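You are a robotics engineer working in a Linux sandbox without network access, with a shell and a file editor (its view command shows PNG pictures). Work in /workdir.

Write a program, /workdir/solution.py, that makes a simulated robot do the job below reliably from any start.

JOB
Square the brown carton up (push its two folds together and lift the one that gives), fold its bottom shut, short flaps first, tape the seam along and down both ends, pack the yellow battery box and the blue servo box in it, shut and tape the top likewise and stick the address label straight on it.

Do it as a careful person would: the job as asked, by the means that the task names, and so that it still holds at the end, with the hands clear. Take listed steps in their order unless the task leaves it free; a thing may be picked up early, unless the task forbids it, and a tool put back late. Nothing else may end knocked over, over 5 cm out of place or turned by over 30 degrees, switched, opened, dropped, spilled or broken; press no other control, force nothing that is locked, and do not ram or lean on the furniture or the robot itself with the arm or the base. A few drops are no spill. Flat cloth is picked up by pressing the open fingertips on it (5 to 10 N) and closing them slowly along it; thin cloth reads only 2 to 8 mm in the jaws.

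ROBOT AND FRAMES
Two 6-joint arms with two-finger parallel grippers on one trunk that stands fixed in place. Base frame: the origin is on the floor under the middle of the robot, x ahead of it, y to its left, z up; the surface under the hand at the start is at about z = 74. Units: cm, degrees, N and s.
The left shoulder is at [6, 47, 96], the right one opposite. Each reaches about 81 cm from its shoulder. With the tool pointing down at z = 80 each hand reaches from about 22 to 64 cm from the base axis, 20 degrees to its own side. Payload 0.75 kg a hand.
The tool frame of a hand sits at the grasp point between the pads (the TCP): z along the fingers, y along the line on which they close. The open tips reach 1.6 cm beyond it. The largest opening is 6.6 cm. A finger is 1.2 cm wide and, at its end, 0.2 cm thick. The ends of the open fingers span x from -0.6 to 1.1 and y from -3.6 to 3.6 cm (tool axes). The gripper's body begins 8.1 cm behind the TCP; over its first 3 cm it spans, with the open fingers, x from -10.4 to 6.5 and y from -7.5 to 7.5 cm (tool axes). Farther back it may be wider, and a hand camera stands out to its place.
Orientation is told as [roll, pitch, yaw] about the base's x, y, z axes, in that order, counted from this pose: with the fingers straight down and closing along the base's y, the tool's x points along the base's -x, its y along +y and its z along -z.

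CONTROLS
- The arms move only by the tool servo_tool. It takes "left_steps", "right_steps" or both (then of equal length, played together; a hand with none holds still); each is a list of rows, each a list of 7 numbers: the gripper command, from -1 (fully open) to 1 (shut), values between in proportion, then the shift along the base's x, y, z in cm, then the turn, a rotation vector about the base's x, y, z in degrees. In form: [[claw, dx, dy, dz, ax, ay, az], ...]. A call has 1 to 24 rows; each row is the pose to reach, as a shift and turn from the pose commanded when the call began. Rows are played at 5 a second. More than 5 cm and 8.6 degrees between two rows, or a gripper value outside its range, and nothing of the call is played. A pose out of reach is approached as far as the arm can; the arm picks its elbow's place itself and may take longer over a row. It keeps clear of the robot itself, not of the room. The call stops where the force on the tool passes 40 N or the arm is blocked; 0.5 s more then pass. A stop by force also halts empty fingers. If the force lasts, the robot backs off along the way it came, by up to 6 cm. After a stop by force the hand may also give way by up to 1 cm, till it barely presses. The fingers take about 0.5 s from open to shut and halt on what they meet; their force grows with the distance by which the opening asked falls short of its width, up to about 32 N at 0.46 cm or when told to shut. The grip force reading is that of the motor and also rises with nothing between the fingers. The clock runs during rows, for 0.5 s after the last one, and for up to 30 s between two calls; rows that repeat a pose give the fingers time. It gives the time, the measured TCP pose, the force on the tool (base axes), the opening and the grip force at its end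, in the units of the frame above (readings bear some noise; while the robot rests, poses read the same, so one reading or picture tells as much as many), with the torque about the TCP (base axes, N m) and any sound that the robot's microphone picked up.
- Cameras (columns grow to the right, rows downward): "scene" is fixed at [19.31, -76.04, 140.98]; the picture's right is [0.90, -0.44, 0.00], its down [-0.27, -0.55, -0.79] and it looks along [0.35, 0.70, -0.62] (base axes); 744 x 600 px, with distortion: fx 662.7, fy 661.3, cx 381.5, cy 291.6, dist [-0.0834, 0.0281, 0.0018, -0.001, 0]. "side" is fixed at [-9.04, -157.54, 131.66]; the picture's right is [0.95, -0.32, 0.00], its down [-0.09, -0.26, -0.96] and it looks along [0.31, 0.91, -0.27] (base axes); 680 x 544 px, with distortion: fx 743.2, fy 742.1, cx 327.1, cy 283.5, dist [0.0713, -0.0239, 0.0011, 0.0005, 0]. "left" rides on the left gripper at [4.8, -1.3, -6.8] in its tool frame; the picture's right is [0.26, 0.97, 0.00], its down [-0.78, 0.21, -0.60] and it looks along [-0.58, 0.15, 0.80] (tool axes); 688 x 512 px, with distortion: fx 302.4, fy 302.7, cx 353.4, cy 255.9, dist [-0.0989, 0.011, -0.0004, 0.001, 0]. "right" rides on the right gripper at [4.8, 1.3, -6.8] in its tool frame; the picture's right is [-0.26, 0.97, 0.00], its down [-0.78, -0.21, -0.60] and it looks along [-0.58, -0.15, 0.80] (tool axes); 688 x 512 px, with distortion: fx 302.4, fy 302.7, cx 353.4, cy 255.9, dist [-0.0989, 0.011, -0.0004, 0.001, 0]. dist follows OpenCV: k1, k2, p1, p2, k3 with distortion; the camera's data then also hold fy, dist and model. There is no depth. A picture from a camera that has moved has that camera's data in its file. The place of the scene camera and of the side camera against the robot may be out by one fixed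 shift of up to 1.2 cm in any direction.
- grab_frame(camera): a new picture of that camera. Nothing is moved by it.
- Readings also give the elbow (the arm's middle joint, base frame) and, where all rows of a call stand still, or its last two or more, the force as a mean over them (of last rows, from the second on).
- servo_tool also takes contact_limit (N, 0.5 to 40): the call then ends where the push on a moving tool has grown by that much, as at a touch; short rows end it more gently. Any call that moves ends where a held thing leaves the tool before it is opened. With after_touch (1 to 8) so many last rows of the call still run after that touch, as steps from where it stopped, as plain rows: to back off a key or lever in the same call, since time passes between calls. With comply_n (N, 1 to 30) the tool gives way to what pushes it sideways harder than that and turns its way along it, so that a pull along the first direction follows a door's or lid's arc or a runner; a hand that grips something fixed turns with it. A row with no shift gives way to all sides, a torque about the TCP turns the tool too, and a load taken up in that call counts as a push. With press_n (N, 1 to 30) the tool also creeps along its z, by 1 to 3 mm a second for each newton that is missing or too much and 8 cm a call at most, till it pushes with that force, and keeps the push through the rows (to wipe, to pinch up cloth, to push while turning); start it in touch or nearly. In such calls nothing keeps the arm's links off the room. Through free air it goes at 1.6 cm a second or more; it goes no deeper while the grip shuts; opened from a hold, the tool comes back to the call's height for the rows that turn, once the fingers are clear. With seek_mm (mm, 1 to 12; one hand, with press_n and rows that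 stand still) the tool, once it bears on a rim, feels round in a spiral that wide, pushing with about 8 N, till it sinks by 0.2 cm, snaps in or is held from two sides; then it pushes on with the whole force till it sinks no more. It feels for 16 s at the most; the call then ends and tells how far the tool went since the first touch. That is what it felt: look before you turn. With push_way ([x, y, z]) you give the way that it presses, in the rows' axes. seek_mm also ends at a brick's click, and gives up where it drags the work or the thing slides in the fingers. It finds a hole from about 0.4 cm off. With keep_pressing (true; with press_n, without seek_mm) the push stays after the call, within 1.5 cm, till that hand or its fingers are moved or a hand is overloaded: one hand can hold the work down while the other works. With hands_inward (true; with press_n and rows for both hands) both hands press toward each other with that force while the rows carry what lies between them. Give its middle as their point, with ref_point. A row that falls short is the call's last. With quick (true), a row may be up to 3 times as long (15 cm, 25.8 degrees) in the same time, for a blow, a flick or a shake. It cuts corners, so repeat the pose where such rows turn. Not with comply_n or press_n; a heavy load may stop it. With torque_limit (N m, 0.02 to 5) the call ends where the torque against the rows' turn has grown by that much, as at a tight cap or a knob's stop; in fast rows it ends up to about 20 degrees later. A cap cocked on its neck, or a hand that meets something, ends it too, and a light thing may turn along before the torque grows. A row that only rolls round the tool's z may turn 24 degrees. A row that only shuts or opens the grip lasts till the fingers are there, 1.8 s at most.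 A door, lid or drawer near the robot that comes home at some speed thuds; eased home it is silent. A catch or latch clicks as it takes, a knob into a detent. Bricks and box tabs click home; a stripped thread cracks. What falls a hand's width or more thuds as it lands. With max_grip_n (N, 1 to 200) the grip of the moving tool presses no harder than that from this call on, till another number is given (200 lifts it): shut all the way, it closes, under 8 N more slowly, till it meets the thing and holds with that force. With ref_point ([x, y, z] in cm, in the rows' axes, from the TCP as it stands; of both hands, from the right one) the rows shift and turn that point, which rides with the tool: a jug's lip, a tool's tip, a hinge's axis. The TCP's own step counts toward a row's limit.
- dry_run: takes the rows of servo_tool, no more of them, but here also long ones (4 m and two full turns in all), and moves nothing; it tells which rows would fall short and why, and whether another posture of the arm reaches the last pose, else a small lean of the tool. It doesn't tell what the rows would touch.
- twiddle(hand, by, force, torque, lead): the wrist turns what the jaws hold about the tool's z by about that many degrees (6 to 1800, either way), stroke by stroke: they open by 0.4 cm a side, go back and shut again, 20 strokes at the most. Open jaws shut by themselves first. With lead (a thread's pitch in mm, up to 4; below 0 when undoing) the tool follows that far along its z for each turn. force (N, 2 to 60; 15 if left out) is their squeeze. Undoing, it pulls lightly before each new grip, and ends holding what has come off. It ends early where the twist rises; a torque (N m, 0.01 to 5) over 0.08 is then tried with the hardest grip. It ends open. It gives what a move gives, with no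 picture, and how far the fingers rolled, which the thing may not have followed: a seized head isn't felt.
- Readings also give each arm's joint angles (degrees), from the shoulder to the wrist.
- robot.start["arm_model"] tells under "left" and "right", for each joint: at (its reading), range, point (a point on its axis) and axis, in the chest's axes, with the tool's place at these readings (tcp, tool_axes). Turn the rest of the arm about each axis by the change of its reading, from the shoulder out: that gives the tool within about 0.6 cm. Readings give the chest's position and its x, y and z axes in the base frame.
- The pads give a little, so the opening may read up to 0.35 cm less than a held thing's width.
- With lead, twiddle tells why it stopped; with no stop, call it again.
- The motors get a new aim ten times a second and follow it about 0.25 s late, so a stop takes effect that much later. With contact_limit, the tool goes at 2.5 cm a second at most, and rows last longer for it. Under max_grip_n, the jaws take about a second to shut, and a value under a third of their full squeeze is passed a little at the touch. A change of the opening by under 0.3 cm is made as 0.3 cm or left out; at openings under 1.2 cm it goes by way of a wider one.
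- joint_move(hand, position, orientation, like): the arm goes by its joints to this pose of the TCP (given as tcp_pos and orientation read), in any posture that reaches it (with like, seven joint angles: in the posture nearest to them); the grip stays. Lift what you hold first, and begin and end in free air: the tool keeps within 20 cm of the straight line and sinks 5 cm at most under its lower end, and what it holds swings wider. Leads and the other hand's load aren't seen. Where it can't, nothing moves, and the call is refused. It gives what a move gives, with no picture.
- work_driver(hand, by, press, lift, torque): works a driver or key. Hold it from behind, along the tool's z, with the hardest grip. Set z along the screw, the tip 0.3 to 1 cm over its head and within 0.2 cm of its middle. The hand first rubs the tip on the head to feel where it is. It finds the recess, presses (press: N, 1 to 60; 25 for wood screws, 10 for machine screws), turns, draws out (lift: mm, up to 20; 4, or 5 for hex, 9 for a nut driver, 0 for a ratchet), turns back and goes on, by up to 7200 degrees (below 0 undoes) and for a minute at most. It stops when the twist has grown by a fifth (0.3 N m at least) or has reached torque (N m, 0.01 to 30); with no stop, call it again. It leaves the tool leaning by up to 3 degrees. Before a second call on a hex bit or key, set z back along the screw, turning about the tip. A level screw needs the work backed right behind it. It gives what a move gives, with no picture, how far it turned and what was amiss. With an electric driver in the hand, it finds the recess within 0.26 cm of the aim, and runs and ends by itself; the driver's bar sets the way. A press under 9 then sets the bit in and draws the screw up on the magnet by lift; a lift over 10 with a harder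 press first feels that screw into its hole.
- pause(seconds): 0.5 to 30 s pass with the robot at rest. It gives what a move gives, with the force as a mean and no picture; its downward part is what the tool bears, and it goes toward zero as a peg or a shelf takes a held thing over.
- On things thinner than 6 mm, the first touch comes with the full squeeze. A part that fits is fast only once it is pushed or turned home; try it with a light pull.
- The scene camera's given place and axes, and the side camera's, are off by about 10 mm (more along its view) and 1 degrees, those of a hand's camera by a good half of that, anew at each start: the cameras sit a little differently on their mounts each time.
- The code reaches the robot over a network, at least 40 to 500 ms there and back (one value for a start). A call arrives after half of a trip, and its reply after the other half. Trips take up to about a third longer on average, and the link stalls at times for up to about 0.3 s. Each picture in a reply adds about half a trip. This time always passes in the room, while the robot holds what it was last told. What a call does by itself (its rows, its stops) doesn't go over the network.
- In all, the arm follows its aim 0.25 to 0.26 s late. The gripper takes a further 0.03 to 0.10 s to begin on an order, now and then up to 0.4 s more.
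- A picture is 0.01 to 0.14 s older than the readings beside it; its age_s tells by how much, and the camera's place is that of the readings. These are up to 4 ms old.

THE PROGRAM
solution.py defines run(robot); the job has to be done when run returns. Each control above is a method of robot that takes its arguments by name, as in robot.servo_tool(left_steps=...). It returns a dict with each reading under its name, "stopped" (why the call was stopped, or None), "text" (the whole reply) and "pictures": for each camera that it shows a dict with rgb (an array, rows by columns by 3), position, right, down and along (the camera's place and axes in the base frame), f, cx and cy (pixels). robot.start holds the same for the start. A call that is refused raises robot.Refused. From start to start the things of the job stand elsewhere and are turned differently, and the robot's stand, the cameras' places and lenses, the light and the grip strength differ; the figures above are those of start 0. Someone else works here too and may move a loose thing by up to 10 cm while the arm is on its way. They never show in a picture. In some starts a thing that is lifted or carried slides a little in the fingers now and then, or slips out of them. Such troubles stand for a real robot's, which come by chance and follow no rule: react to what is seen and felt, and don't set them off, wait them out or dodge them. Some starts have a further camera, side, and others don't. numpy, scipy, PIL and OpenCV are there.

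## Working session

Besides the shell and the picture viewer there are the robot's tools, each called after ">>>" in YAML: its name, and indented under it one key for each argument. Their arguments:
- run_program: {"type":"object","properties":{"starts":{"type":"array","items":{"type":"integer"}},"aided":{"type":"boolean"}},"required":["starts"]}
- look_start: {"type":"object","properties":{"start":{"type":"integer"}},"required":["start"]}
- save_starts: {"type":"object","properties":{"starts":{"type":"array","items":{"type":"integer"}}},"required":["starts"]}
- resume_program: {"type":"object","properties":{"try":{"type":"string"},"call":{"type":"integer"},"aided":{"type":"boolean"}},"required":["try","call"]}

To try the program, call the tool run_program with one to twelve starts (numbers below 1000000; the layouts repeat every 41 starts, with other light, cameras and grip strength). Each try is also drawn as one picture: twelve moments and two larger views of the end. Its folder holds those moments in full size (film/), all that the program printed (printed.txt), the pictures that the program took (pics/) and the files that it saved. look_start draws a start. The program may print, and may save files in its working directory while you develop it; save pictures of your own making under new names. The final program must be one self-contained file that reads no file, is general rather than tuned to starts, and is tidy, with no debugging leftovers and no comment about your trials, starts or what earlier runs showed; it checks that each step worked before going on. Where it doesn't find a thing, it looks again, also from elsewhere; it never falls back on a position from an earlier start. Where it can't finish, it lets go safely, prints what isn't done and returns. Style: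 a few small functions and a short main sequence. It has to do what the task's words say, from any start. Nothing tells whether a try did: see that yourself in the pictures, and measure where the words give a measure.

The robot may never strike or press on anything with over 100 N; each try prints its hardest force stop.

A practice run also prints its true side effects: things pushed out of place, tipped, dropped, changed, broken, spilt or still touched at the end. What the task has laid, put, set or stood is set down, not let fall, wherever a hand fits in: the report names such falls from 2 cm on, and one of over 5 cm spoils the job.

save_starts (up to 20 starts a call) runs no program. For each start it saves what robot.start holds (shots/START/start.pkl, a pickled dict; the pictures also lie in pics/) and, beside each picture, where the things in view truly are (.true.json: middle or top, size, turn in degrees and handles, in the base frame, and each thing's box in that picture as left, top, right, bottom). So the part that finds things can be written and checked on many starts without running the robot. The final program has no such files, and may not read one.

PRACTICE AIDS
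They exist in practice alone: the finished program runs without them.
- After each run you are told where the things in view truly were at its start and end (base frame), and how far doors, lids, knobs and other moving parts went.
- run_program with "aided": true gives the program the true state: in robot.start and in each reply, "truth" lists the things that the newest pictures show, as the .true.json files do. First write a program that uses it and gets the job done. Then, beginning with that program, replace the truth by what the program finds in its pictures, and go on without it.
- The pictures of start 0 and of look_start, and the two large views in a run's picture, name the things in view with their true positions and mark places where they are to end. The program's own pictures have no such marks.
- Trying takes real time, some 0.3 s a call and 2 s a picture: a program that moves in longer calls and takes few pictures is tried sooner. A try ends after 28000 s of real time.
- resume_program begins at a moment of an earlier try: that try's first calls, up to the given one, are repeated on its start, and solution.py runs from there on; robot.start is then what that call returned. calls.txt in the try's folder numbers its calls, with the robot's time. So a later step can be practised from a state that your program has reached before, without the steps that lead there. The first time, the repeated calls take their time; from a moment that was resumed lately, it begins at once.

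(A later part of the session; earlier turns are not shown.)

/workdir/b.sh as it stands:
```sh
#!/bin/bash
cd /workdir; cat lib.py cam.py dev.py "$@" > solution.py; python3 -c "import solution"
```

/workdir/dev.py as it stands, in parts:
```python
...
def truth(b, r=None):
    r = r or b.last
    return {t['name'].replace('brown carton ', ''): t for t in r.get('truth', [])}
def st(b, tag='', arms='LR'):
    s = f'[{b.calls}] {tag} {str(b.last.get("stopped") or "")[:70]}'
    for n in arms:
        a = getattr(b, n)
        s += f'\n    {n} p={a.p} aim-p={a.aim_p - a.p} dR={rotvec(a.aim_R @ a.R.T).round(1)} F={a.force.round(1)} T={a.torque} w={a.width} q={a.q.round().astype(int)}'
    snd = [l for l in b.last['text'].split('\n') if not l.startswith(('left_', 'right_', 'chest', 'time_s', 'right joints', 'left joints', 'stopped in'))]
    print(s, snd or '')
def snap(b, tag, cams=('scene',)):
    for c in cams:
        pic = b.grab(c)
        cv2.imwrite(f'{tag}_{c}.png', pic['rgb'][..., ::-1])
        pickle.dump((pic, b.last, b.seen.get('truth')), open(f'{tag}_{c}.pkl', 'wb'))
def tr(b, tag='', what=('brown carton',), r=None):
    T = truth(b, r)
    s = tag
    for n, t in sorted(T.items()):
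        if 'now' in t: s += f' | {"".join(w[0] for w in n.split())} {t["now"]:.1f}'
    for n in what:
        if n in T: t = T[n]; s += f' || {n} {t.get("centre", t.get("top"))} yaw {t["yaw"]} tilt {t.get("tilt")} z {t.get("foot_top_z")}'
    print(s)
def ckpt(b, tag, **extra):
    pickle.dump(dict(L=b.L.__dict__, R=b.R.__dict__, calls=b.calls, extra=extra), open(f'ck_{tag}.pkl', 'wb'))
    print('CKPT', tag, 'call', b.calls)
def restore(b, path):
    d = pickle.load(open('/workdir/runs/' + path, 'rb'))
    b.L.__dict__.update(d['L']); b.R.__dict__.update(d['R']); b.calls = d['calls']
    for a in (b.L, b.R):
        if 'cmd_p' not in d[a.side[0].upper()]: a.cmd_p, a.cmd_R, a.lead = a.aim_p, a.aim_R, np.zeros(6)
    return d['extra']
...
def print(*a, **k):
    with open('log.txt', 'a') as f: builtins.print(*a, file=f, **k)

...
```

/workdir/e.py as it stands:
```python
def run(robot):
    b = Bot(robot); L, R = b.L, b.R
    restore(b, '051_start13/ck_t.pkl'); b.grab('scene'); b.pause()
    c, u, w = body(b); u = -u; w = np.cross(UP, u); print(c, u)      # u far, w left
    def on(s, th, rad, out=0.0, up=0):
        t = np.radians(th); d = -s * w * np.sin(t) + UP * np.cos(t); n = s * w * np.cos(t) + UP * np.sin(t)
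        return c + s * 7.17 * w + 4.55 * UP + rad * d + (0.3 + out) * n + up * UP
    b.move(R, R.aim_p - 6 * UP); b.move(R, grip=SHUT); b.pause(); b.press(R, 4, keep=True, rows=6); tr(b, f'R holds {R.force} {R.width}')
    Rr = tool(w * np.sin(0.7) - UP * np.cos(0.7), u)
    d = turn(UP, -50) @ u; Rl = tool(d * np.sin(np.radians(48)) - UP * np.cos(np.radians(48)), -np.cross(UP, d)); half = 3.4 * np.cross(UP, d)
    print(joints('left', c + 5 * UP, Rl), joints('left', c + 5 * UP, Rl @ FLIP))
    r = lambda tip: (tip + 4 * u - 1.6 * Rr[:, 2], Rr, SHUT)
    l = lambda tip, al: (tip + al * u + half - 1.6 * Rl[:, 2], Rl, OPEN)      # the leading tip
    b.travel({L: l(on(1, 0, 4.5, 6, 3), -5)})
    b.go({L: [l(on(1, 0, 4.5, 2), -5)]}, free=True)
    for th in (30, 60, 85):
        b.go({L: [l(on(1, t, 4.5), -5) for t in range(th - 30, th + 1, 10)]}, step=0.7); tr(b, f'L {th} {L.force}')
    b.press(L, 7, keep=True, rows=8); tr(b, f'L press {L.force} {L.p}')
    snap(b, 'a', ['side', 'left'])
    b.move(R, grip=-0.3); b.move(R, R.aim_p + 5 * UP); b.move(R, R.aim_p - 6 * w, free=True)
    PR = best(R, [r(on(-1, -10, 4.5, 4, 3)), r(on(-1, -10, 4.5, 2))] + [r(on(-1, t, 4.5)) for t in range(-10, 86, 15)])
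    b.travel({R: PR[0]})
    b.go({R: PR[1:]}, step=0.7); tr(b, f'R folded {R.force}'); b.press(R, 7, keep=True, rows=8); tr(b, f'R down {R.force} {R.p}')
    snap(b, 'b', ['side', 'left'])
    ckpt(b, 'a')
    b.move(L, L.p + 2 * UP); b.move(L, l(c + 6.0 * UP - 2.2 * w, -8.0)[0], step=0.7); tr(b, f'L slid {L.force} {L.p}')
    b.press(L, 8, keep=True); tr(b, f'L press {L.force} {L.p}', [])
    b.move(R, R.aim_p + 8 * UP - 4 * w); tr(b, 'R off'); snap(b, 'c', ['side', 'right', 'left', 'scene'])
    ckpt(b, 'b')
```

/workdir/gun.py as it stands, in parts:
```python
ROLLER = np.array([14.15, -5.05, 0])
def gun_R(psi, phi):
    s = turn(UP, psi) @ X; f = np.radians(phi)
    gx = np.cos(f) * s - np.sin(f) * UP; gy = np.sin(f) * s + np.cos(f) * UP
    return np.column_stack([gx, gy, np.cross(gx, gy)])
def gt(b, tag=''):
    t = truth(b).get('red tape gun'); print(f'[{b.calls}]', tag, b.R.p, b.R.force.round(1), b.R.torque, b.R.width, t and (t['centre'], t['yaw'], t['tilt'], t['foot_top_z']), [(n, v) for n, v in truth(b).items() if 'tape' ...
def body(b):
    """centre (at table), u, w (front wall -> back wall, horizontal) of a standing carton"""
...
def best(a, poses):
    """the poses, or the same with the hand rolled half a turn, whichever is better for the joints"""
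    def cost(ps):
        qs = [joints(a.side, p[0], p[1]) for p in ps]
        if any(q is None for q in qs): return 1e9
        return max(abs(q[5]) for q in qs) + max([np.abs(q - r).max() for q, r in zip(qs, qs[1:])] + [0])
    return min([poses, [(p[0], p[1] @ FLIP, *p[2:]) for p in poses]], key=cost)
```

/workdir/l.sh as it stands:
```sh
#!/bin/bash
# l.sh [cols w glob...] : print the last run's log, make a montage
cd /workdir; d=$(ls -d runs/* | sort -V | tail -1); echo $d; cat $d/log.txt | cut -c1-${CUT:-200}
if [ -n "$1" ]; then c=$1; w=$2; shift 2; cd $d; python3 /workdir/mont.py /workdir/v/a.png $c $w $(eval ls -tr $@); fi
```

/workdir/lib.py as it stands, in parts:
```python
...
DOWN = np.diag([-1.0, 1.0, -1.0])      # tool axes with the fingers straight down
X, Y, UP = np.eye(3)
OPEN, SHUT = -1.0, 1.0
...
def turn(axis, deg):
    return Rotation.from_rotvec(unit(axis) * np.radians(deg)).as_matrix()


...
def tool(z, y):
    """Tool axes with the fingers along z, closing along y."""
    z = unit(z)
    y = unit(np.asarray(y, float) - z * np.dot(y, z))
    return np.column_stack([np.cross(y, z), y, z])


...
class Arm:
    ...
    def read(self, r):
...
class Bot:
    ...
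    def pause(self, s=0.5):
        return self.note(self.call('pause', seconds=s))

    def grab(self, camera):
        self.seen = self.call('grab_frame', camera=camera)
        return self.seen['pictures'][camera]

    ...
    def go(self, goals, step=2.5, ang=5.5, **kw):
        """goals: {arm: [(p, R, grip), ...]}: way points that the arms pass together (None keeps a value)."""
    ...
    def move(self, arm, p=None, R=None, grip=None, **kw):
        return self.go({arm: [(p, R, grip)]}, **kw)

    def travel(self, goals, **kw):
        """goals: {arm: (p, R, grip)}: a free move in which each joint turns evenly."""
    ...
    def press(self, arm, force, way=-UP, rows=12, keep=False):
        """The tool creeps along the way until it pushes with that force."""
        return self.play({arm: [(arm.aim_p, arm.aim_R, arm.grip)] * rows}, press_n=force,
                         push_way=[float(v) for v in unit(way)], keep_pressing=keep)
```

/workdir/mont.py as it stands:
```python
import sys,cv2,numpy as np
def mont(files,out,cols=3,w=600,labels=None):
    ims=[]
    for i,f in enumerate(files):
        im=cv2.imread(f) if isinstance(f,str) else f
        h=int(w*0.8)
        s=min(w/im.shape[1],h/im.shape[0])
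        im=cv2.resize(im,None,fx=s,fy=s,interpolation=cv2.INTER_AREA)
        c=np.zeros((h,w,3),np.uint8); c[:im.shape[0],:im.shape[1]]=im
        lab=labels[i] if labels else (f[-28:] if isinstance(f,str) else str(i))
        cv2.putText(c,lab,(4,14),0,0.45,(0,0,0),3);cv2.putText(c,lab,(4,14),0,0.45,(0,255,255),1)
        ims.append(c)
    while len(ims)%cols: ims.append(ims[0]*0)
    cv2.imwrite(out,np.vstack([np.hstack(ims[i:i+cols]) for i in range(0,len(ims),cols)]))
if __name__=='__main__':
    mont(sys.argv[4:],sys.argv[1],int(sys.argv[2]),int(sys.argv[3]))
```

>>> resume_program:
  try: "051_start13"
  call: 185
  aided: true

```text
start 13: the program ran to its end; ended at 483 s after 31 calls; force stops 0; side effects: parcel front bottom is still touched; picture: runs/052_start13/film.png
truly, at the start (base frame, cm): brown carton middle [37.1, 2.3, 74.2], turned -90.0 degrees; yellow battery box middle [39.3, 23.6, 75.7], turned -106.0 degrees; brown carton inside top [33.2, 2.3, 81.3], turned -90.0 degrees; blue servo box middle [30.3, 22.1, 75.4], turned 24.0 degrees; address label middle [51.9, 19.0, 81.5], turned -102.0 degrees; brown carton back bottom flap middle [29.0, -11.7, 75.1], turned to 0.0 degrees (shut 90.0, open 0.0); brown carton back wall middle [37.1, -11.7, 75.1], turned to 178.0 degrees (shut 90.0, open 0.0); brown carton right bottom flap middle [29.4, -14.7, 74.4], turned to -0.0 degrees (shut 90.0, open 0.0); brown carton front bottom flap middle [29.0, 2.3, 74.2], turned to 0.0 degrees (shut 90.0, open 0.0); brown carton left bottom flap middle [29.4, 5.3, 74.8], turned to 0.0 degrees (shut 90.0, open 0.0); brown carton right wall middle [37.2, -14.8, 74.4], turned to 2.0 degrees (shut 90.0, open 0.0); brown carton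 left wall middle [37.1, 5.3, 74.8], turned to 2.0 degrees (shut 90.0, open 0.0); brown carton back top flap middle [45.3, -11.7, 75.1], turned to 0.0 degrees (shut 90.0, open 0.0); brown carton right top flap middle [44.9, -14.7, 74.4], turned to -0.0 degrees (shut 90.0, open 0.0); brown carton front top flap middle [45.3, 2.3, 74.2], turned to 0.0 degrees (shut 90.0, open 0.0); brown carton left top flap middle [44.9, 5.3, 74.8], turned to 0.0 degrees (shut 90.0, open 0.0)
truly, at the end (base frame, cm): brown carton middle [34.9, 1.4, 85.6], turned -152.0 degrees; yellow battery box middle [39.3, 23.6, 75.7], turned -106.0 degrees; brown carton inside top [38.3, -4.9, 89.6], turned -152.0 degrees; blue servo box middle [30.3, 22.1, 75.4], turned 24.0 degrees; address label middle [51.9, 19.0, 81.5], turned -102.0 degrees; brown carton right bottom flap middle [32.4, -8.1, 89.4], turned to 96.6 degrees (shut 90.0, open 0.0); brown carton right wall middle [29.3, -9.8, 85.6], turned to 89.5 degrees (shut 90.0, open 0.0); brown carton back bottom flap middle [41.6, -11.2, 93.8], turned to 1.2 degrees (shut 90.0, open 0.0); brown carton front bottom flap middle [36.6, -1.7, 90.2], turned to 90.6 degrees (shut 90.0, open 0.0); brown carton back wall middle [41.6, -11.3, 85.6], turned to 90.5 degrees (shut 90.0, open 0.0); brown carton right top flap middle [29.3, -9.7, 77.9], turned to 1.1 degrees (shut 90.0, open 0.0); brown carton left bottom flap middle [44.1, -1.8, 89.6], turned to 94.2 degrees (shut 90.0, open 0.0); brown carton back top flap middle [41.6, -11.3, 77.5], turned to 0.2 degrees (shut 90.0, open 0.0); brown carton front top flap middle [34.9, 1.4, 77.5], turned to -0.5 degrees (shut 90.0, open 0.0); brown carton left wall middle [47.2, -0.1, 85.6], turned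 to 89.5 degrees (shut 90.0, open 0.0); brown carton left top flap middle [46.8, -0.4, 77.9], turned to 8.2 degrees (shut 90.0, open 0.0)
truly, parts that move: brown carton back bottom flap turns from 90 (shut) to 0 (open) degrees: 0 at the start, -23 to 14.9 on the way, 1.2 at the end; brown carton back wall turns from 90 (shut) to 0 (open) degrees: 178 at the start, 90.5 to 178 on the way, 90.5 at the end; brown carton right bottom flap turns from 90 (shut) to 0 (open) degrees: -0 at the start, -0 to 96.9 on the way, 96.6 at the end; brown carton front bottom flap turns from 90 (shut) to 0 (open) degrees: 0 at the start, -1.5 to 90.6 on the way, 90.6 at the end; brown carton left bottom flap turns from 90 (shut) to 0 (open) degrees: 0 at the start, 0 to 94.5 on the way, 94.2 at the end; brown carton right wall turns from 90 (shut) to 0 (open) degrees: 2 at the start, 2 to 89.5 on the way, 89.5 at the end; brown carton left wall turns from 90 (shut) to 0 (open) degrees: 2 at the start, 2 to 89.5 on the way, 89.5 at the end; brown carton back top flap turns from 90 (shut) to 0 (open) degrees: 0 at the start, -3.1 to 3 on the way, 0.2 at the end
```

```bash
cd /workdir; CUT=260 ./l.sh 4 460 '[abc]_*.png'
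```

```text
runs/052_start13
[37.5 -9.3 85.6] [ 1.   -0.01 -0.  ]
R holds [0.96 1.36 7.22] 0.23 | bbf 5.2 | btf 1.2 | bw 92.8 | fbf -1.2 | ftf 1.4 | lbf 94.1 | ltf 8.2 | lw 87.2 | rbf 96.5 | rtf 1.1 | rw 87.2 || brown carton [38.1, -1.2, 86.4] yaw 179.0 tilt 93 z [81.8, 91.0]
[  63.8    36.68   77.99  -29.06   20.5  -143.56] [ 63.8   36.68  77.99 -29.06  20.5   36.44]
L 30 [-4.7 17.6  3.2] | bbf 12.3 | btf 3.0 | bw 92.8 | fbf 32.4 | ftf 1.4 | lbf 94.1 | ltf 8.2 | lw 87.2 | rbf 96.5 | rtf 1.1 | rw 87.2 || brown carton [38.4, -2.3, 86.8] yaw 179.0 tilt 95 z [82.2, 91.3]
L 60 [-4.  15.4  7.1] | bbf 14.9 | btf 3.0 | bw 92.8 | fbf 67.5 | ftf 1.4 | lbf 94.1 | ltf 8.2 | lw 87.2 | rbf 96.5 | rtf 1.1 | rw 87.2 || brown carton [38.5, -2.6, 87.0] yaw 180.0 tilt 96 z [82.4, 91.5]
L 85 [-3.   7.2  5.7] | bbf 4.0 | btf 3.0 | bw 92.8 | fbf 85.2 | ftf 1.4 | lbf 94.1 | ltf 8.2 | lw 87.2 | rbf 96.5 | rtf 1.1 | rw 87.2 || brown carton [38.8, -2.1, 85.7] yaw 177.0 tilt 90 z [81.1, 90.2]
L press [-1.58  3.03  6.11] [34.42 -3.87 92.14] | bbf 4.0 | btf 2.7 | bw 92.8 | fbf 90.4 | ftf 1.6 | lbf 94.1 | ltf 8.2 | lw 87.2 | rbf 96.5 | rtf 1.1 | rw 87.2 || brown carton [38.8, -2.1, 85.6] yaw 177.0 tilt 90 z [81.1, 90.2]
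R folded [ 2.6 -1.8  3.5] | bbf 4.0 | btf -1.0 | bw 92.8 | fbf 90.5 | ftf 2.5 | lbf 94.1 | ltf 8.2 | lw 87.2 | rbf 96.5 | rtf 1.1 | rw 87.2 || brown carton [38.0, 2.2, 85.6] yaw -159.0 tilt 90 z [81.1, 90.2]
R down [ 0.58 -3.6   7.41] [ 41.51 -13.15  91.5 ] | bbf 1.3 | btf -2.8 | bw 92.8 | fbf 90.0 | ftf 2.4 | lbf 94.1 | ltf 8.2 | lw 87.2 | rbf 96.5 | rtf 1.1 | rw 87.2 || brown carton [37.9, 2.6, 85.6] yaw -159.0 tilt 90 z [81.1, 90.2]
CKPT a call 208
L slid [-1.8 11.3  8.1] [31.57 -8.02 91.17] | bbf 1.2 | btf -0.6 | bw 90.9 | fbf 90.6 | ftf -0.1 | lbf 94.1 | ltf 8.2 | lw 89.1 | rbf 96.6 | rtf 1.1 | rw 89.1 || brown carton [34.9, 1.5, 85.6] yaw -152.0 tilt 90 z [81.1, 90.2]
L press [-1.62  8.53  9.36] [31.59 -8.15 91.1 ] | bbf 1.2 | btf -0.2 | bw 90.8 | fbf 90.6 | ftf -0.4 | lbf 94.2 | ltf 8.2 | lw 89.2 | rbf 96.6 | rtf 1.1 | rw 89.2
R off | bbf 1.2 | btf 0.1 | bw 90.7 | fbf 90.6 | ftf -0.5 | lbf 94.2 | ltf 8.2 | lw 89.3 | rbf 96.6 | rtf 1.1 | rw 89.3 || brown carton [34.9, 1.4, 85.6] yaw -152.0 tilt 90 z [81.1, 90.2]
CKPT b call 216
```

View /workdir/v/a.png

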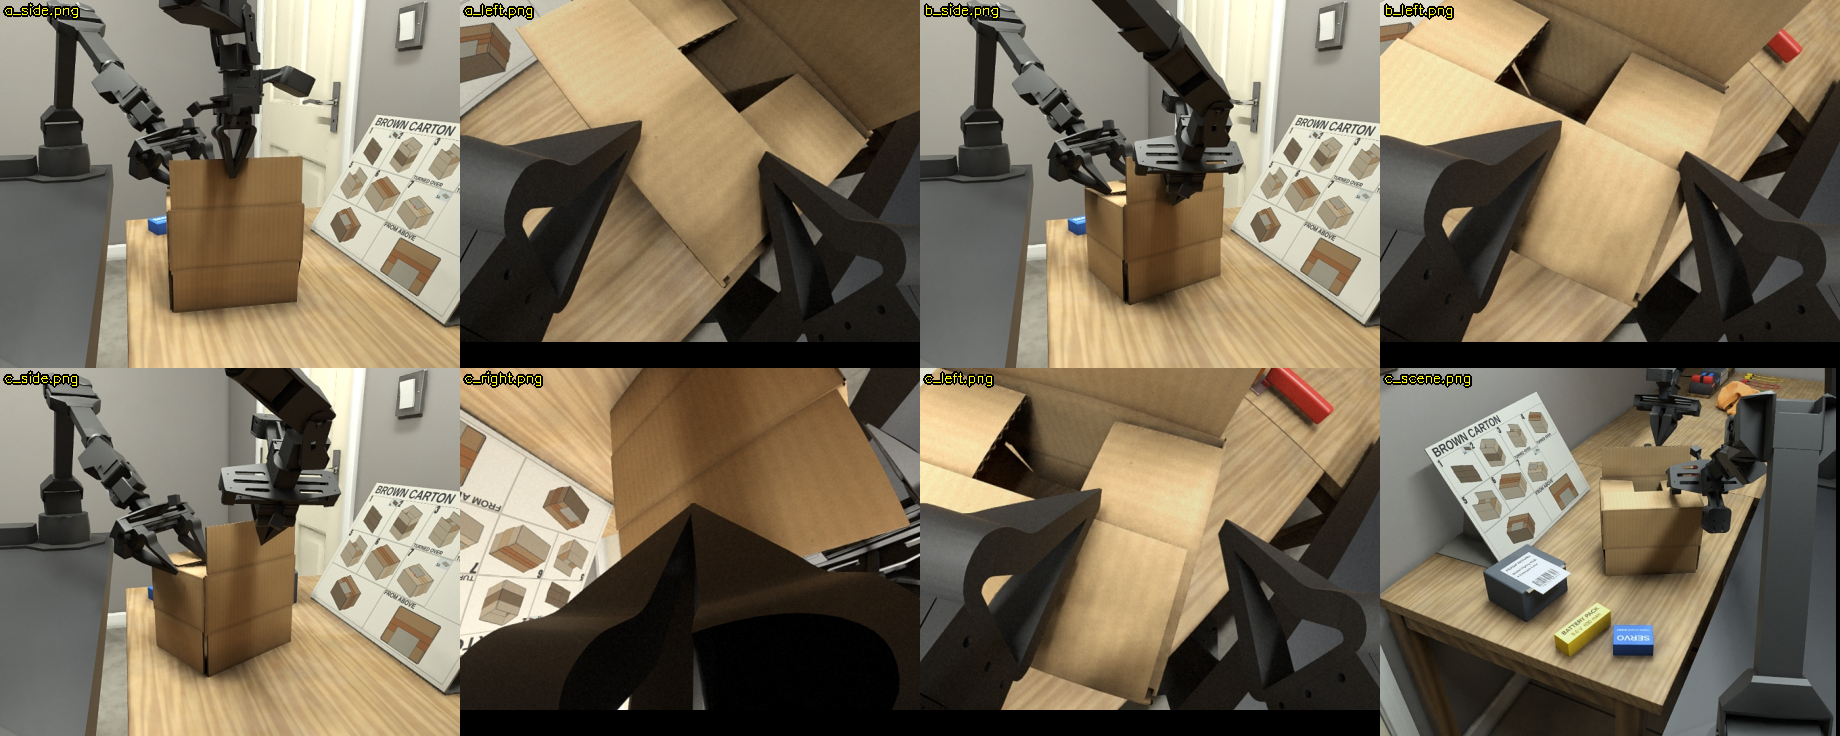

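```bash
cd /workdir
python3 - <<'E'
s=open('/workdir/e.py').read()
s=s.replace("tip + 4 * u - 1.6 * Rr","tip - 4 * u - 1.6 * Rr").replace("on(1, t, 4.5), -5)","on(1, t, 5), -4)").replace("b.press(L, 7, keep","b.press(L, 14, keep")
s=s.replace("    PR = best","    c, u, w = body(b); u = -u; w = np.cross(UP, u)\n    PR = best").replace("on(-1, t, 4.5)","on(-1, t, 5.3)").replace("on(-1, -10, 4.5","on(-1, -10, 5.3")
s=s.replace("b.move(L, L.p + 2 * UP); b.move(L, l(c + 6.0 * UP - 2.2 * w, -8.0)[0], step=0.7)","b.move(L, L.p + 2.5 * UP); tr(b, f'L up {L.p}'); b.move(L, l(c + 6.2 * UP - 2.2 * w, -8.0)[0], step=0.7)").replace("b.press(L, 8, keep","b.press(L, 16, keep")
s=s.replace("    snap(b, 'a', ['side', 'left'])\n","")
open('/workdir/e.py','w').write(s)
E
./b.sh gun.py e.py
```

```text
(no output)
```

>>> resume_program:
  try: "051_start13"
  call: 185
  aided: true

```text
start 13: the program ran to its end; ended at 482 s after 29 calls; force stops 0; side effects: parcel front bottom is still touched; picture: runs/053_start13/film.png
truly, at the start (base frame, cm): brown carton middle [37.1, 2.3, 74.2], turned -90.0 degrees; yellow battery box middle [39.3, 23.6, 75.7], turned -106.0 degrees; brown carton inside top [33.2, 2.3, 81.3], turned -90.0 degrees; blue servo box middle [30.3, 22.1, 75.4], turned 24.0 degrees; address label middle [51.9, 19.0, 81.5], turned -102.0 degrees; brown carton back bottom flap middle [29.0, -11.7, 75.1], turned to 0.0 degrees (shut 90.0, open 0.0); brown carton back wall middle [37.1, -11.7, 75.1], turned to 178.0 degrees (shut 90.0, open 0.0); brown carton right bottom flap middle [29.4, -14.7, 74.4], turned to -0.0 degrees (shut 90.0, open 0.0); brown carton front bottom flap middle [29.0, 2.3, 74.2], turned to 0.0 degrees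 (shut 90.0, open 0.0); brown carton left bottom flap middle [29.4, 5.3, 74.8], turned to 0.0 degrees (shut 90.0, open 0.0); brown carton right wall middle [37.2, -14.8, 74.4], turned to 2.0 degrees (shut 90.0, open 0.0); brown carton left wall middle [37.1, 5.3, 74.8], turned to 2.0 degrees (shut 90.0, open 0.0); brown carton back top flap middle [45.3, -11.7, 75.1], turned to 0.0 degrees (shut 90.0, open 0.0); brown carton right top flap middle [44.9, -14.7, 74.4], turned to -0.0 degrees (shut 90.0, open 0.0); brown carton front top flap middle [45.3, 2.3, 74.2], turned to 0.0 degrees (shut 90.0, open 0.0); brown carton left top flap middle [44.9, 5.3, 74.8], turned to 0.0 degrees (shut 90.0, open 0.0)
truly, at the end (base frame, cm): brown carton middle [35.6, -2.0, 85.6], turned -175.0 degrees; yellow battery box middle [39.3, 23.6, 75.7], turned -106.0 degrees; brown carton inside top [36.2, -9.1, 89.6], turned -175.0 degrees; blue servo box middle [30.3, 22.1, 75.4], turned 24.0 degrees; address label middle [51.9, 19.0, 81.5], turned -102.0 degrees; brown carton right bottom flap middle [29.4, -9.8, 89.3], turned to 98.0 degrees (shut 90.0, open 0.0); brown carton front bottom flap middle [35.9, -5.5, 90.1], turned to 91.0 degrees (shut 90.0, open 0.0); brown carton back bottom flap middle [36.4, -14.1, 93.0], turned to 37.6 degrees (shut 90.0, open 0.0); brown carton right wall middle [25.9, -10.0, 85.6], turned to 89.1 degrees (shut 90.0, open 0.0); brown carton left bottom flap middle [42.7, -8.5, 89.1], turned to 101.9 degrees (shut 90.0, open 0.0); brown carton back wall middle [36.6, -16.3, 85.6], turned to 90.9 degrees (shut 90.0, open 0.0); brown carton right top flap middle [26.0, -10.0, 77.9], turned to 1.1 degrees (shut 90.0, open 0.0); brown carton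 left wall middle [46.2, -8.3, 85.6], turned to 89.1 degrees (shut 90.0, open 0.0); brown carton front top flap middle [35.5, -1.7, 77.5], turned to -3.8 degrees (shut 90.0, open 0.0); brown carton back top flap middle [36.6, -16.1, 77.5], turned to 2.8 degrees (shut 90.0, open 0.0); brown carton left top flap middle [45.7, -8.3, 77.9], turned to 8.1 degrees (shut 90.0, open 0.0)
truly, parts that move: brown carton back bottom flap turns from 90 (shut) to 0 (open) degrees: 0 at the start, -22.5 to 68.8 on the way, 37.6 at the end; brown carton back wall turns from 90 (shut) to 0 (open) degrees: 178 at the start, 90.9 to 178 on the way, 90.9 at the end; brown carton right bottom flap turns from 90 (shut) to 0 (open) degrees: -0 at the start, -0 to 98 on the way, 98 at the end; brown carton front bottom flap turns from 90 (shut) to 0 (open) degrees: 0 at the start, -1.3 to 91 on the way, 91 at the end; brown carton left bottom flap turns from 90 (shut) to 0 (open) degrees: 0 at the start, 0 to 101.9 on the way, 101.9 at the end; brown carton right wall turns from 90 (shut) to 0 (open) degrees: 2 at the start, 2 to 89.1 on the way, 89.1 at the end; brown carton left wall turns from 90 (shut) to 0 (open) degrees: 2 at the start, 2 to 89.1 on the way, 89.1 at the end; brown carton back top flap turns from 90 (shut) to 0 (open) degrees: 0 at the start, -4.8 to 3 on the way, 2.8 at the end
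```

```bash
cd /workdir; CUT=260 ./l.sh 3 460 '[abc]_*.png'
```

```text
runs/053_start13
[37.5 -9.3 85.6] [ 1.   -0.01 -0.  ]
R holds [1.3  1.09 7.27] 0.23 | bbf 5.4 | btf 1.1 | bw 92.8 | fbf -1.2 | ftf 1.4 | lbf 94.1 | ltf 8.2 | lw 87.2 | rbf 96.5 | rtf 1.1 | rw 87.2 || brown carton [38.1, -1.2, 86.5] yaw 179.0 tilt 93 z [81.9, 91.0]
[  63.8    36.68   77.99  -29.06   20.5  -143.56] [ 63.8   36.68  77.99 -29.06  20.5   36.44]
L 30 [-6.1 19.1  3.8] | bbf 15.9 | btf 2.7 | bw 92.8 | fbf 31.0 | ftf 1.4 | lbf 94.1 | ltf 8.2 | lw 87.2 | rbf 96.5 | rtf 1.1 | rw 87.2 || brown carton [38.8, -2.5, 87.3] yaw 178.0 tilt 97 z [82.7, 91.8]
L 60 [-2.8 13.9  7.3] | bbf 17.0 | btf 3.0 | bw 92.8 | fbf 69.4 | ftf 1.4 | lbf 94.1 | ltf 8.2 | lw 87.2 | rbf 96.5 | rtf 1.1 | rw 87.2 || brown carton [38.9, -2.7, 87.4] yaw 178.0 tilt 97 z [82.8, 91.9]
L 85 [-3.6  7.6  4.5] | bbf 4.0 | btf 3.0 | bw 92.8 | fbf 87.6 | ftf 1.4 | lbf 94.1 | ltf 8.2 | lw 87.2 | rbf 96.5 | rtf 1.1 | rw 87.2 || brown carton [38.9, -1.9, 85.8] yaw 177.0 tilt 91 z [81.3, 90.4]
L press [-0.45 -0.45  9.2 ] [35.53 -4.87 92.04] | bbf 3.0 | btf 3.0 | bw 92.8 | fbf 90.5 | ftf 1.4 | lbf 94.1 | ltf 8.2 | lw 87.2 | rbf 96.5 | rtf 1.1 | rw 87.2 || brown carton [38.9, -1.8, 85.6] yaw 177.0 tilt 90 z [81.1, 90.2]
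R folded [ -7.  -21.5  25.9] | bbf 68.8 | btf -2.1 | bw 92.7 | fbf 90.6 | ftf 2.6 | lbf 99.1 | ltf 8.2 | lw 87.2 | rbf 96.5 | rtf 1.1 | rw 87.2 || brown carton [39.2, -1.2, 85.6] yaw 176.0 tilt 90 z [81.1, 90.2]
R down [ -3.72 -11.83  12.36] [ 34.41 -11.88  93.91] | bbf 68.7 | btf -2.3 | bw 92.7 | fbf 90.6 | ftf 2.5 | lbf 99.8 | ltf 8.2 | lw 87.3 | rbf 96.5 | rtf 1.1 | rw 87.3 || brown carton [39.2, -1.2, 85.6] yaw 176.0 tilt 90 z [81.1, 90.2]
CKPT a call 206
L up [35.45 -4.4  91.81] | bbf 68.1 | btf -4.8 | bw 92.7 | fbf 90.6 | ftf 2.5 | lbf 99.0 | ltf 8.2 | lw 87.3 | rbf 96.5 | rtf 1.1 | rw 87.3 || brown carton [38.8, -0.6, 85.6] yaw 178.0 tilt 90 z [81.1, 90.2]
L slid [ 4.2 31.1 17.6] [34.99 -4.97 91.66] | bbf 67.9 | btf 0.9 | bw 92.7 | fbf 90.5 | ftf -3.2 | lbf 95.5 | ltf 8.2 | lw 87.3 | rbf 96.5 | rtf 1.1 | rw 87.3 || brown carton [38.7, -1.3, 85.6] yaw 178.0 tilt 90 z [81.1, 90.2]
L press [ 4.75 29.25 18.43] [34.99 -5.13 91.66] | bbf 67.9 | btf 2.2 | bw 92.7 | fbf 90.5 | ftf -4.5 | lbf 95.5 | ltf 8.2 | lw 87.3 | rbf 96.5 | rtf 1.1 | rw 87.3
R off | bbf 37.6 | btf 2.8 | bw 91.2 | fbf 91.0 | ftf -4.1 | lbf 101.9 | ltf 8.1 | lw 88.8 | rbf 96.9 | rtf 1.1 | rw 88.8 || brown carton [35.7, -1.9, 85.6] yaw -175.0 tilt 90 z [81.1, 90.2]
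CKPT b call 214
```

View /workdir/v/a.png

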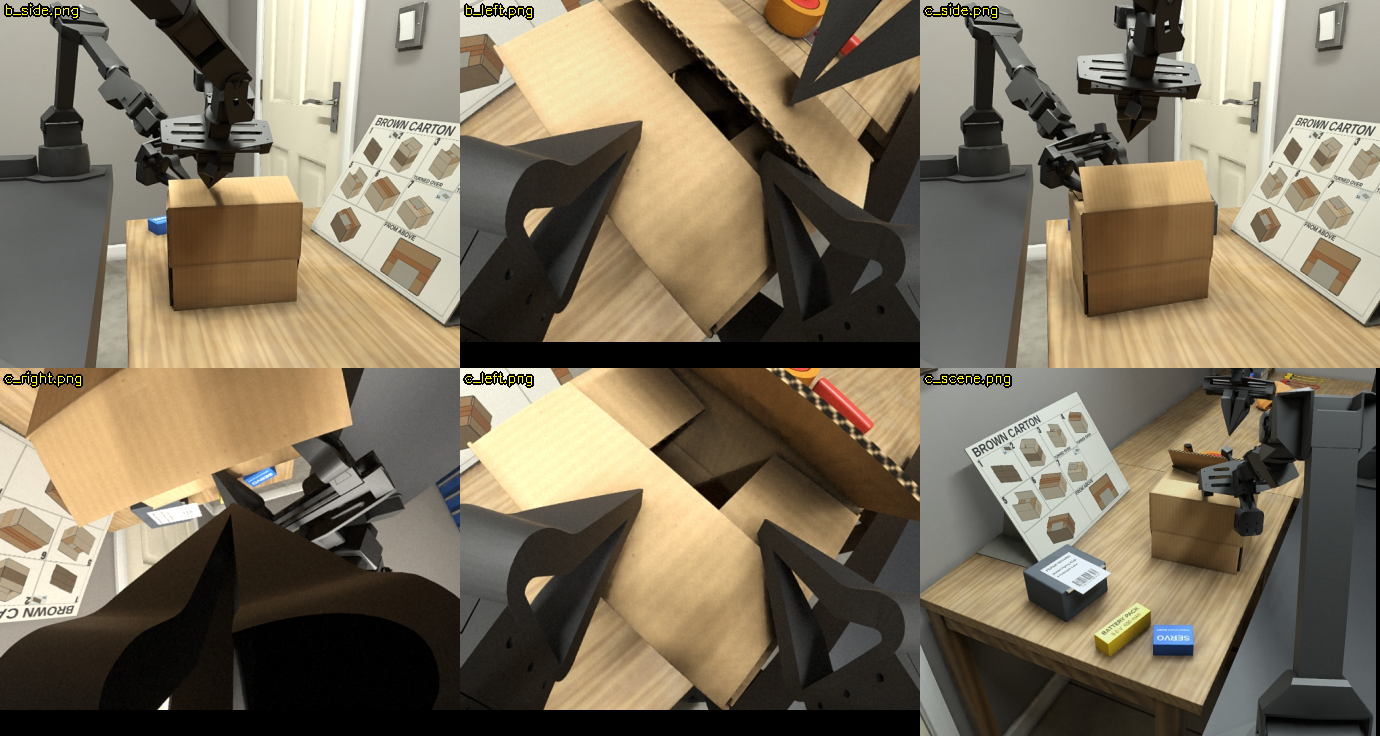

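```bash
cd /workdir; cat >> gun.py <<'E'
def hold(b, a, depth, touch=4, way=-UP):
    """touch, then command a known depth further"""
    b.press(a, touch, way, rows=8); p = a.p
    b.move(a, a.aim_p + depth * way, step=0.6, lead=False)
    return p
E
cat > e.py <<'E'
def run(robot):
    b = Bot(robot); L, R = b.L, b.R
    restore(b, '051_start13/ck_t.pkl'); b.grab('scene'); b.pause()
    c, u, w = body(b); u = -u; w = np.cross(UP, u); print(c, u)      # u far, w left
    def on(s, th, rad, out=0.0, up=0):
        t = np.radians(th); d = -s * w * np.sin(t) + UP * np.cos(t); n = s * w * np.cos(t) + UP * np.sin(t)
        return c + s * 7.17 * w + 4.55 * UP + rad * d + (0.3 + out) * n + up * UP - 4.5 * u
    b.move(R, R.aim_p - 6 * UP); b.move(R, grip=SHUT); b.pause(); b.move(R, R.aim_p - 1 * UP); tr(b, f'R holds {R.force} {R.width}')
    e = np.radians(28); Rl = tool(-w * np.cos(e) - UP * np.sin(e), -u)
    Rr = tool(w * np.sin(0.7) - UP * np.cos(0.7), u)
    r = lambda tip: (tip - 1.6 * Rr[:, 2], Rr, OPEN)
    l = lambda tip: (tip - Rl @ [-0.6, 0, 1.6], Rl, SHUT)
    b.travel({L: l(on(1, 0, 4.5, 6, 1))}); st(b, 'L', 'L')
    b.go({L: [l(on(1, 0, 4.5, 2))]}, free=True)
    b.go({L: [l(on(1, t, 4.2)) for t in range(0, 81, 10)]}, step=0.7); tr(b, f'L 80 {L.force}')
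    print(hold(b, L, 1.2, 8)); tr(b, f'L press {L.force} {L.p}'); print(b.last['text'][-400:])
    b.move(R, grip=-0.3); b.move(R, R.aim_p + 6 * UP); b.move(R, R.aim_p - 6 * w, free=True)
    c, u, w = body(b); u = -u; w = np.cross(UP, u)
    PR = best(R, [r(on(-1, -10, 5, 4, 3)), r(on(-1, -10, 5, 2))] + [r(on(-1, t, 4.7)) for t in range(-10, 81, 15)])
    b.travel({R: PR[0]})
    b.go({R: PR[1:]}, step=0.7); tr(b, f'R folded {R.force}'); print(hold(b, R, 1.0, 8)); tr(b, f'R down {R.force} {R.p}')
    snap(b, 'b', ['side', 'left'])
    ckpt(b, 'a')
    z = L.p[2]; p = L.aim_p.copy(); p[2] = z + 1.2
    b.move(L, p, step=0.7); tr(b, f'L up {L.p}')
    p = l(on(-1, 90, 4.3))[0]; p[2] = z + 1.2
    b.move(L, p, step=0.7); tr(b, f'L slid {L.force} {L.p}')
    print(hold(b, L, 1.2, 8)); tr(b, f'L press {L.force} {L.p}', [])
    b.move(R, R.aim_p + 8 * UP - 4 * w, free=True); tr(b, 'R off'); snap(b, 'c', ['side', 'right', 'left', 'scene'])
    ckpt(b, 'b')
E
./b.sh gun.py e.py
```

```text
(no output)
```

>>> resume_program:
  try: "051_start13"
  call: 185
  aided: true

```text
start 13: the program ran to its end; ended at 478 s after 29 calls; force stops 0; side effects: parcel back bottom is still touched; parcel front bottom is still touched; picture: runs/054_start13/film.png
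truly, at the start (base frame, cm): brown carton middle [37.1, 2.3, 74.2], turned -90.0 degrees; yellow battery box middle [39.3, 23.6, 75.7], turned -106.0 degrees; brown carton inside top [33.2, 2.3, 81.3], turned -90.0 degrees; blue servo box middle [30.3, 22.1, 75.4], turned 24.0 degrees; address label middle [51.9, 19.0, 81.5], turned -102.0 degrees; brown carton back bottom flap middle [29.0, -11.7, 75.1], turned to 0.0 degrees (shut 90.0, open 0.0); brown carton back wall middle [37.1, -11.7, 75.1], turned to 178.0 degrees (shut 90.0, open 0.0); brown carton right bottom flap middle [29.4, -14.7, 74.4], turned to -0.0 degrees (shut 90.0, open 0.0); brown carton front bottom flap middle [29.0, 2.3, 74.2], turned to 0.0 degrees (shut 90.0, open 0.0); brown carton left bottom flap middle [29.4, 5.3, 74.8], turned to 0.0 degrees (shut 90.0, open 0.0); brown carton right wall middle [37.2, -14.8, 74.4], turned to 2.0 degrees (shut 90.0, open 0.0); brown carton left wall middle [37.1, 5.3, 74.8], turned to 2.0 degrees (shut 90.0, open 0.0); brown carton back top flap middle [45.3, -11.7, 75.1], turned to 0.0 degrees (shut 90.0, open 0.0); brown carton right top flap middle [44.9, -14.7, 74.4], turned to -0.0 degrees (shut 90.0, open 0.0); brown carton front top flap middle [45.3, 2.3, 74.2], turned to 0.0 degrees (shut 90.0, open 0.0); brown carton left top flap middle [44.9, 5.3, 74.8], turned to 0.0 degrees (shut 90.0, open 0.0)
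truly, at the end (base frame, cm): brown carton middle [36.8, -3.5, 85.6], turned -167.0 degrees; yellow battery box middle [39.3, 23.6, 75.7], turned -106.0 degrees; brown carton inside top [38.4, -10.5, 89.6], turned -167.0 degrees; blue servo box middle [30.3, 22.1, 75.4], turned 24.0 degrees; address label middle [51.9, 19.0, 81.5], turned -102.0 degrees; brown carton right bottom flap middle [31.6, -12.3, 89.3], turned to 98.2 degrees (shut 90.0, open 0.0); brown carton right wall middle [28.2, -12.9, 85.6], turned to 87.2 degrees (shut 90.0, open 0.0); brown carton front bottom flap middle [37.6, -7.0, 90.2], turned to 90.4 degrees (shut 90.0, open 0.0); brown carton back bottom flap middle [38.6, -14.2, 90.2], turned to 90.6 degrees (shut 90.0, open 0.0); brown carton back wall middle [39.4, -17.7, 85.6], turned to 92.8 degrees (shut 90.0, open 0.0); brown carton left bottom flap middle [44.5, -9.0, 89.6], turned to 94.1 degrees (shut 90.0, open 0.0); brown carton right top flap middle [28.2, -12.9, 77.9], turned to 1.1 degrees (shut 90.0, open 0.0); brown carton front top flap middle [36.7, -3.4, 77.5], turned to -2.8 degrees (shut 90.0, open 0.0); brown carton back top flap middle [39.3, -17.5, 77.5], turned to 3.0 degrees (shut 90.0, open 0.0); brown carton left wall middle [48.0, -8.3, 85.6], turned to 87.2 degrees (shut 90.0, open 0.0); brown carton left top flap middle [47.5, -8.4, 77.9], turned to 8.1 degrees (shut 90.0, open 0.0)
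truly, parts that move: brown carton back bottom flap turns from 90 (shut) to 0 (open) degrees: 0 at the start, -22.5 to 90.6 on the way, 90.6 at the end; brown carton back wall turns from 90 (shut) to 0 (open) degrees: 178 at the start, 92 to 178 on the way, 92.8 at the end; brown carton right bottom flap turns from 90 (shut) to 0 (open) degrees: -0 at the start, -0 to 98.2 on the way, 98.2 at the end; brown carton front bottom flap turns from 90 (shut) to 0 (open) degrees: 0 at the start, -1.3 to 90.5 on the way, 90.4 at the end; brown carton left bottom flap turns from 90 (shut) to 0 (open) degrees: 0 at the start, 0 to 94.2 on the way, 94.1 at the end; brown carton right wall turns from 90 (shut) to 0 (open) degrees: 2 at the start, 2 to 88 on the way, 87.2 at the end; brown carton left wall turns from 90 (shut) to 0 (open) degrees: 2 at the start, 2 to 88 on the way, 87.2 at the end; brown carton back top flap turns from 90 (shut) to 0 (open) degrees: 0 at the start, -4.9 to 3.1 on the way, 3 at the end
```

```bash
cd /workdir; CUT=260 ./l.sh 3 460 '[abc]_*.png'
```

```text
runs/054_start13
[37.5 -9.3 85.6] [ 1.   -0.01 -0.  ]
R holds [ 2.7  5.3 20.8] 0.23 | bbf 5.3 | btf 1.1 | bw 92.8 | fbf -1.2 | ftf 1.4 | lbf 94.1 | ltf 8.2 | lw 87.2 | rbf 96.5 | rtf 1.1 | rw 87.2 || brown carton [38.1, -1.1, 86.4] yaw 179.0 tilt 93 z [81.8, 90.9]
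[192] L 
    L p=[33.05  5.36 96.63] aim-p=[ 0.09 -0.02  0.3 ] dR=[-2.5 -0.1 -0.6] F=[ 1.1 -1.5  3. ] T=[-0.04  0.05 -0.19] w=0.0 q=[ 42  12 114  83  40  70] 
L 80 [-3.3  7.3  6.6] | bbf 5.0 | btf 3.0 | bw 92.8 | fbf 86.5 | ftf 1.4 | lbf 94.1 | ltf 8.2 | lw 87.2 | rbf 96.5 | rtf 1.1 | rw 87.2 || brown carton [37.9, -1.5, 86.2] yaw -179.0 tilt 92 z [81.6, 90.7]
[33.26 -5.33 92.54]
L press [ 0.3  0.1 13.8] [33.4  -5.57 92.42] | bbf 1.6 | btf 3.0 | bw 92.8 | fbf 90.5 | ftf 1.4 | lbf 94.1 | ltf 8.2 | lw 87.2 | rbf 96.5 | rtf 1.1 | rw 87.2 || brown carton [38.5, -1.5, 85.6] yaw 179.0 tilt 90 z [81.1, 90.2]
.9, -1.4, 0.6]
right_force: [2.2, 0.0, 13.5]
right_ft_torque: [-0.01, 0.19, -0.03]
right_width: 0.23
right_grasp_force: 31.2
right_joint angles: [46.4, 17.7, 0.0, 85.1, -1.6, 76.9, 46.2]
right_elbow: [16.22, -36.3, 122.79]
left joints allow a turn about the tool's z of: [230.0, -110.0]
chest position: [-0.01, 0.01, 96.0]
chest axes: [[1.0, 0.0, 0.0002], [0.0, 1.0, -0.0002], [-0.0002, 0.0002, 1.0]]
R folded [ 3.2 -3.  12. ] | bbf 83.5 | btf -3.1 | bw 92.8 | fbf 90.5 | ftf 2.5 | lbf 94.1 | ltf 8.2 | lw 87.2 | rbf 96.5 | rtf 1.1 | rw 87.2 || brown carton [38.4, -0.6, 85.6] yaw -180.0 tilt 90 z [81.1, 90.2]
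[ 33.83 -12.23  92.57]
R down [-0.4 -6.5 17.3] [ 33.84 -12.1   92.37] | bbf 90.5 | btf -4.5 | bw 92.8 | fbf 90.5 | ftf 2.6 | lbf 94.1 | ltf 8.2 | lw 87.2 | rbf 96.5 | rtf 1.1 | rw 87.2 || brown carton [38.4, -0.4, 85.6] yaw -180.0 tilt 90 z [81.1, 90.2]
CKPT a call 205
L up [33.08 -5.29 92.52] | bbf 90.5 | btf -4.9 | bw 92.8 | fbf 90.4 | ftf 2.6 | lbf 94.1 | ltf 8.1 | lw 87.2 | rbf 96.5 | rtf 1.1 | rw 87.2 || brown carton [38.4, -0.4, 85.6] yaw -180.0 tilt 90 z [81.1, 90.2]
L slid [-10.5  22.7  10.3] [33.26 -9.88 92.47] | bbf 90.6 | btf 3.0 | bw 92.8 | fbf 90.4 | ftf -4.2 | lbf 94.1 | ltf 8.1 | lw 87.2 | rbf 98.1 | rtf 1.1 | rw 87.2 || brown carton [37.0, -3.0, 85.6] yaw -168.0 tilt 90 z [81.1, 90.2]
[33.26 -9.96 92.47]
L press [-9.6 26.6 17. ] [ 33.35 -10.13  92.43] | bbf 90.6 | btf 3.1 | bw 92.8 | fbf 90.5 | ftf -4.2 | lbf 94.1 | ltf 8.1 | lw 87.2 | rbf 98.1 | rtf 1.1 | rw 87.2
R off | bbf 90.6 | btf 3.0 | bw 92.8 | fbf 90.4 | ftf -2.8 | lbf 94.1 | ltf 8.1 | lw 87.2 | rbf 98.2 | rtf 1.1 | rw 87.2 || brown carton [36.8, -3.5, 85.6] yaw -167.0 tilt 90 z [81.1, 90.2]
CKPT b call 214
```

View /workdir/v/a.png

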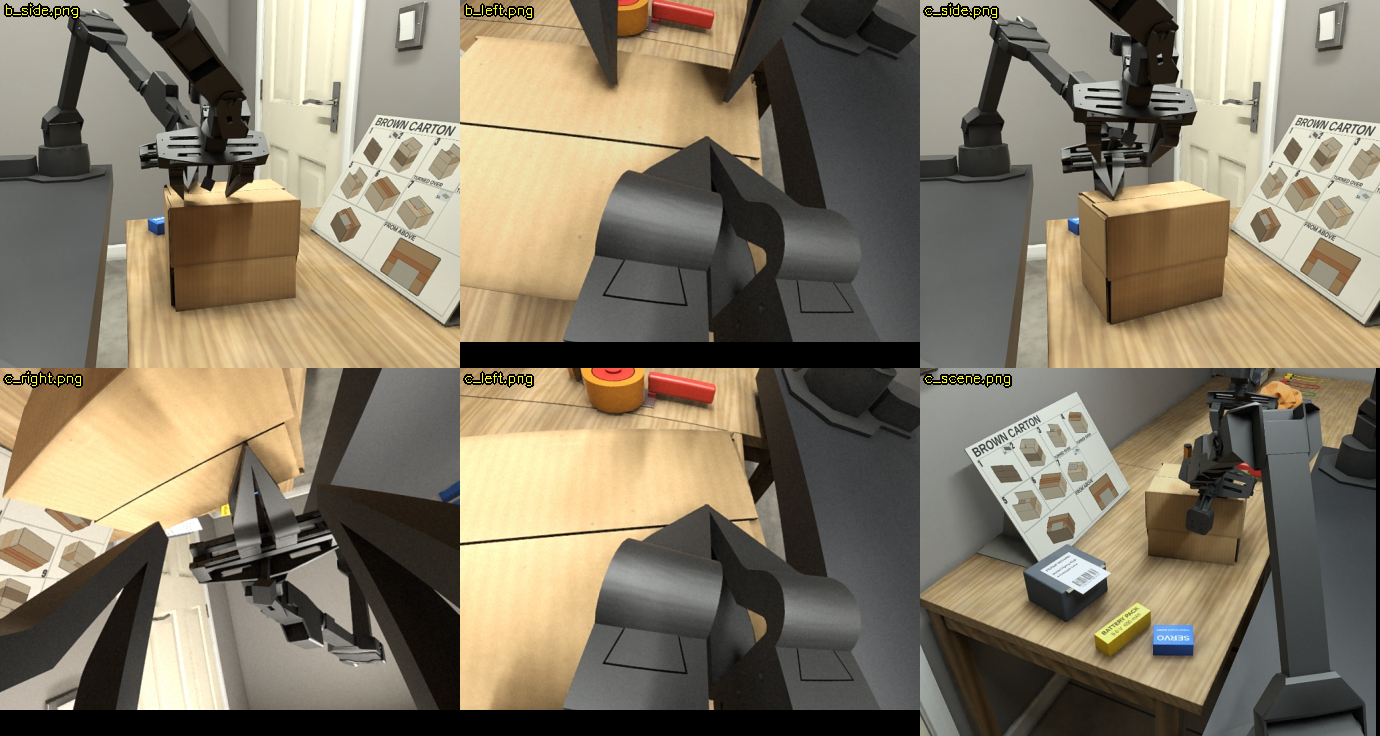

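```bash
cd /workdir
cat > e.py <<'E'
def run(robot):
    b = Bot(robot); L, R = b.L, b.R
    restore(b, '054_start13/ck_b.pkl'); b.pause()
    b.move(R, R.aim_p + 4 * UP - 8 * Y); b.travel({R: (np.array([40, -44, 95.]), DOWN, OPEN)}); b.grab('right'); b.pause(); gt(b, 'above')
    t = truth(b)['red tape gun']; g0 = np.array(t['centre']); G0 = turn(UP, t['yaw'])
    grip = np.array([-4.8, -1.7, -0.5]); GR = DOWN
    b.move(R, g0 + G0 @ grip + 8 * UP, G0 @ GR, -0.5, free=True)
    b.move(R, g0 + G0 @ grip, step=1); gt(b, 'down')
    b.move(R, grip=SHUT); b.pause(1); gt(b, 'shut')
    b.move(R, R.aim_p + 32 * UP, step=1.5); b.grab('side'); b.pause(); gt(b, 'lifted')
    GR = turn(Y, -32) @ DOWN; grip = np.array([-4.9, -1.7, 0]) + 0.5 * GR[:, 2]
    c, u, w = body(b); u = -u; w = np.cross(UP, u); psi = np.degrees(np.arctan2(u[1], u[0])); top = c + 4.9 * UP
    def at(al, up, phi=80, side=0):
        G = gun_R(psi, phi); return top + al * u + up * UP + side * w + G @ (grip - ROLLER), G @ GR
    b.go({R: [at(14, 4, side=-15), at(14, 4)]}, step=1.5, ang=4, free=True); b.go({R: [at(14, -4.5)]}, step=1.5, free=True)
    snap(b, 'a', ['side', 'left', 'scene']); b.pause(); gt(b, 'hang'); st(b); print(top + 14 * u - 4.5 * UP)
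    ckpt(b, 'a')
    for al in (12.5, 11.5, 10.8, 10.1):
        b.go({R: [at(al, -4.5)]}, step=0.5); gt(b, f'in {al}')
    snap(b, 'b', ['side'])
    b.go({R: [at(10.1, 0)]}, step=0.5); gt(b, 'up'); snap(b, 'c', ['side'])
    b.go({R: [at(9.8, 0.5), at(9, 0.5), at(3, 0.3)]}, step=0.5); gt(b, 'along'); snap(b, 'd', ['side', 'left', 'scene']); b.pause(); tr(b); print(truth(b).keys())
    ckpt(b, 'b')
E
./b.sh gun.py e.py
```

```text
(no output)
```

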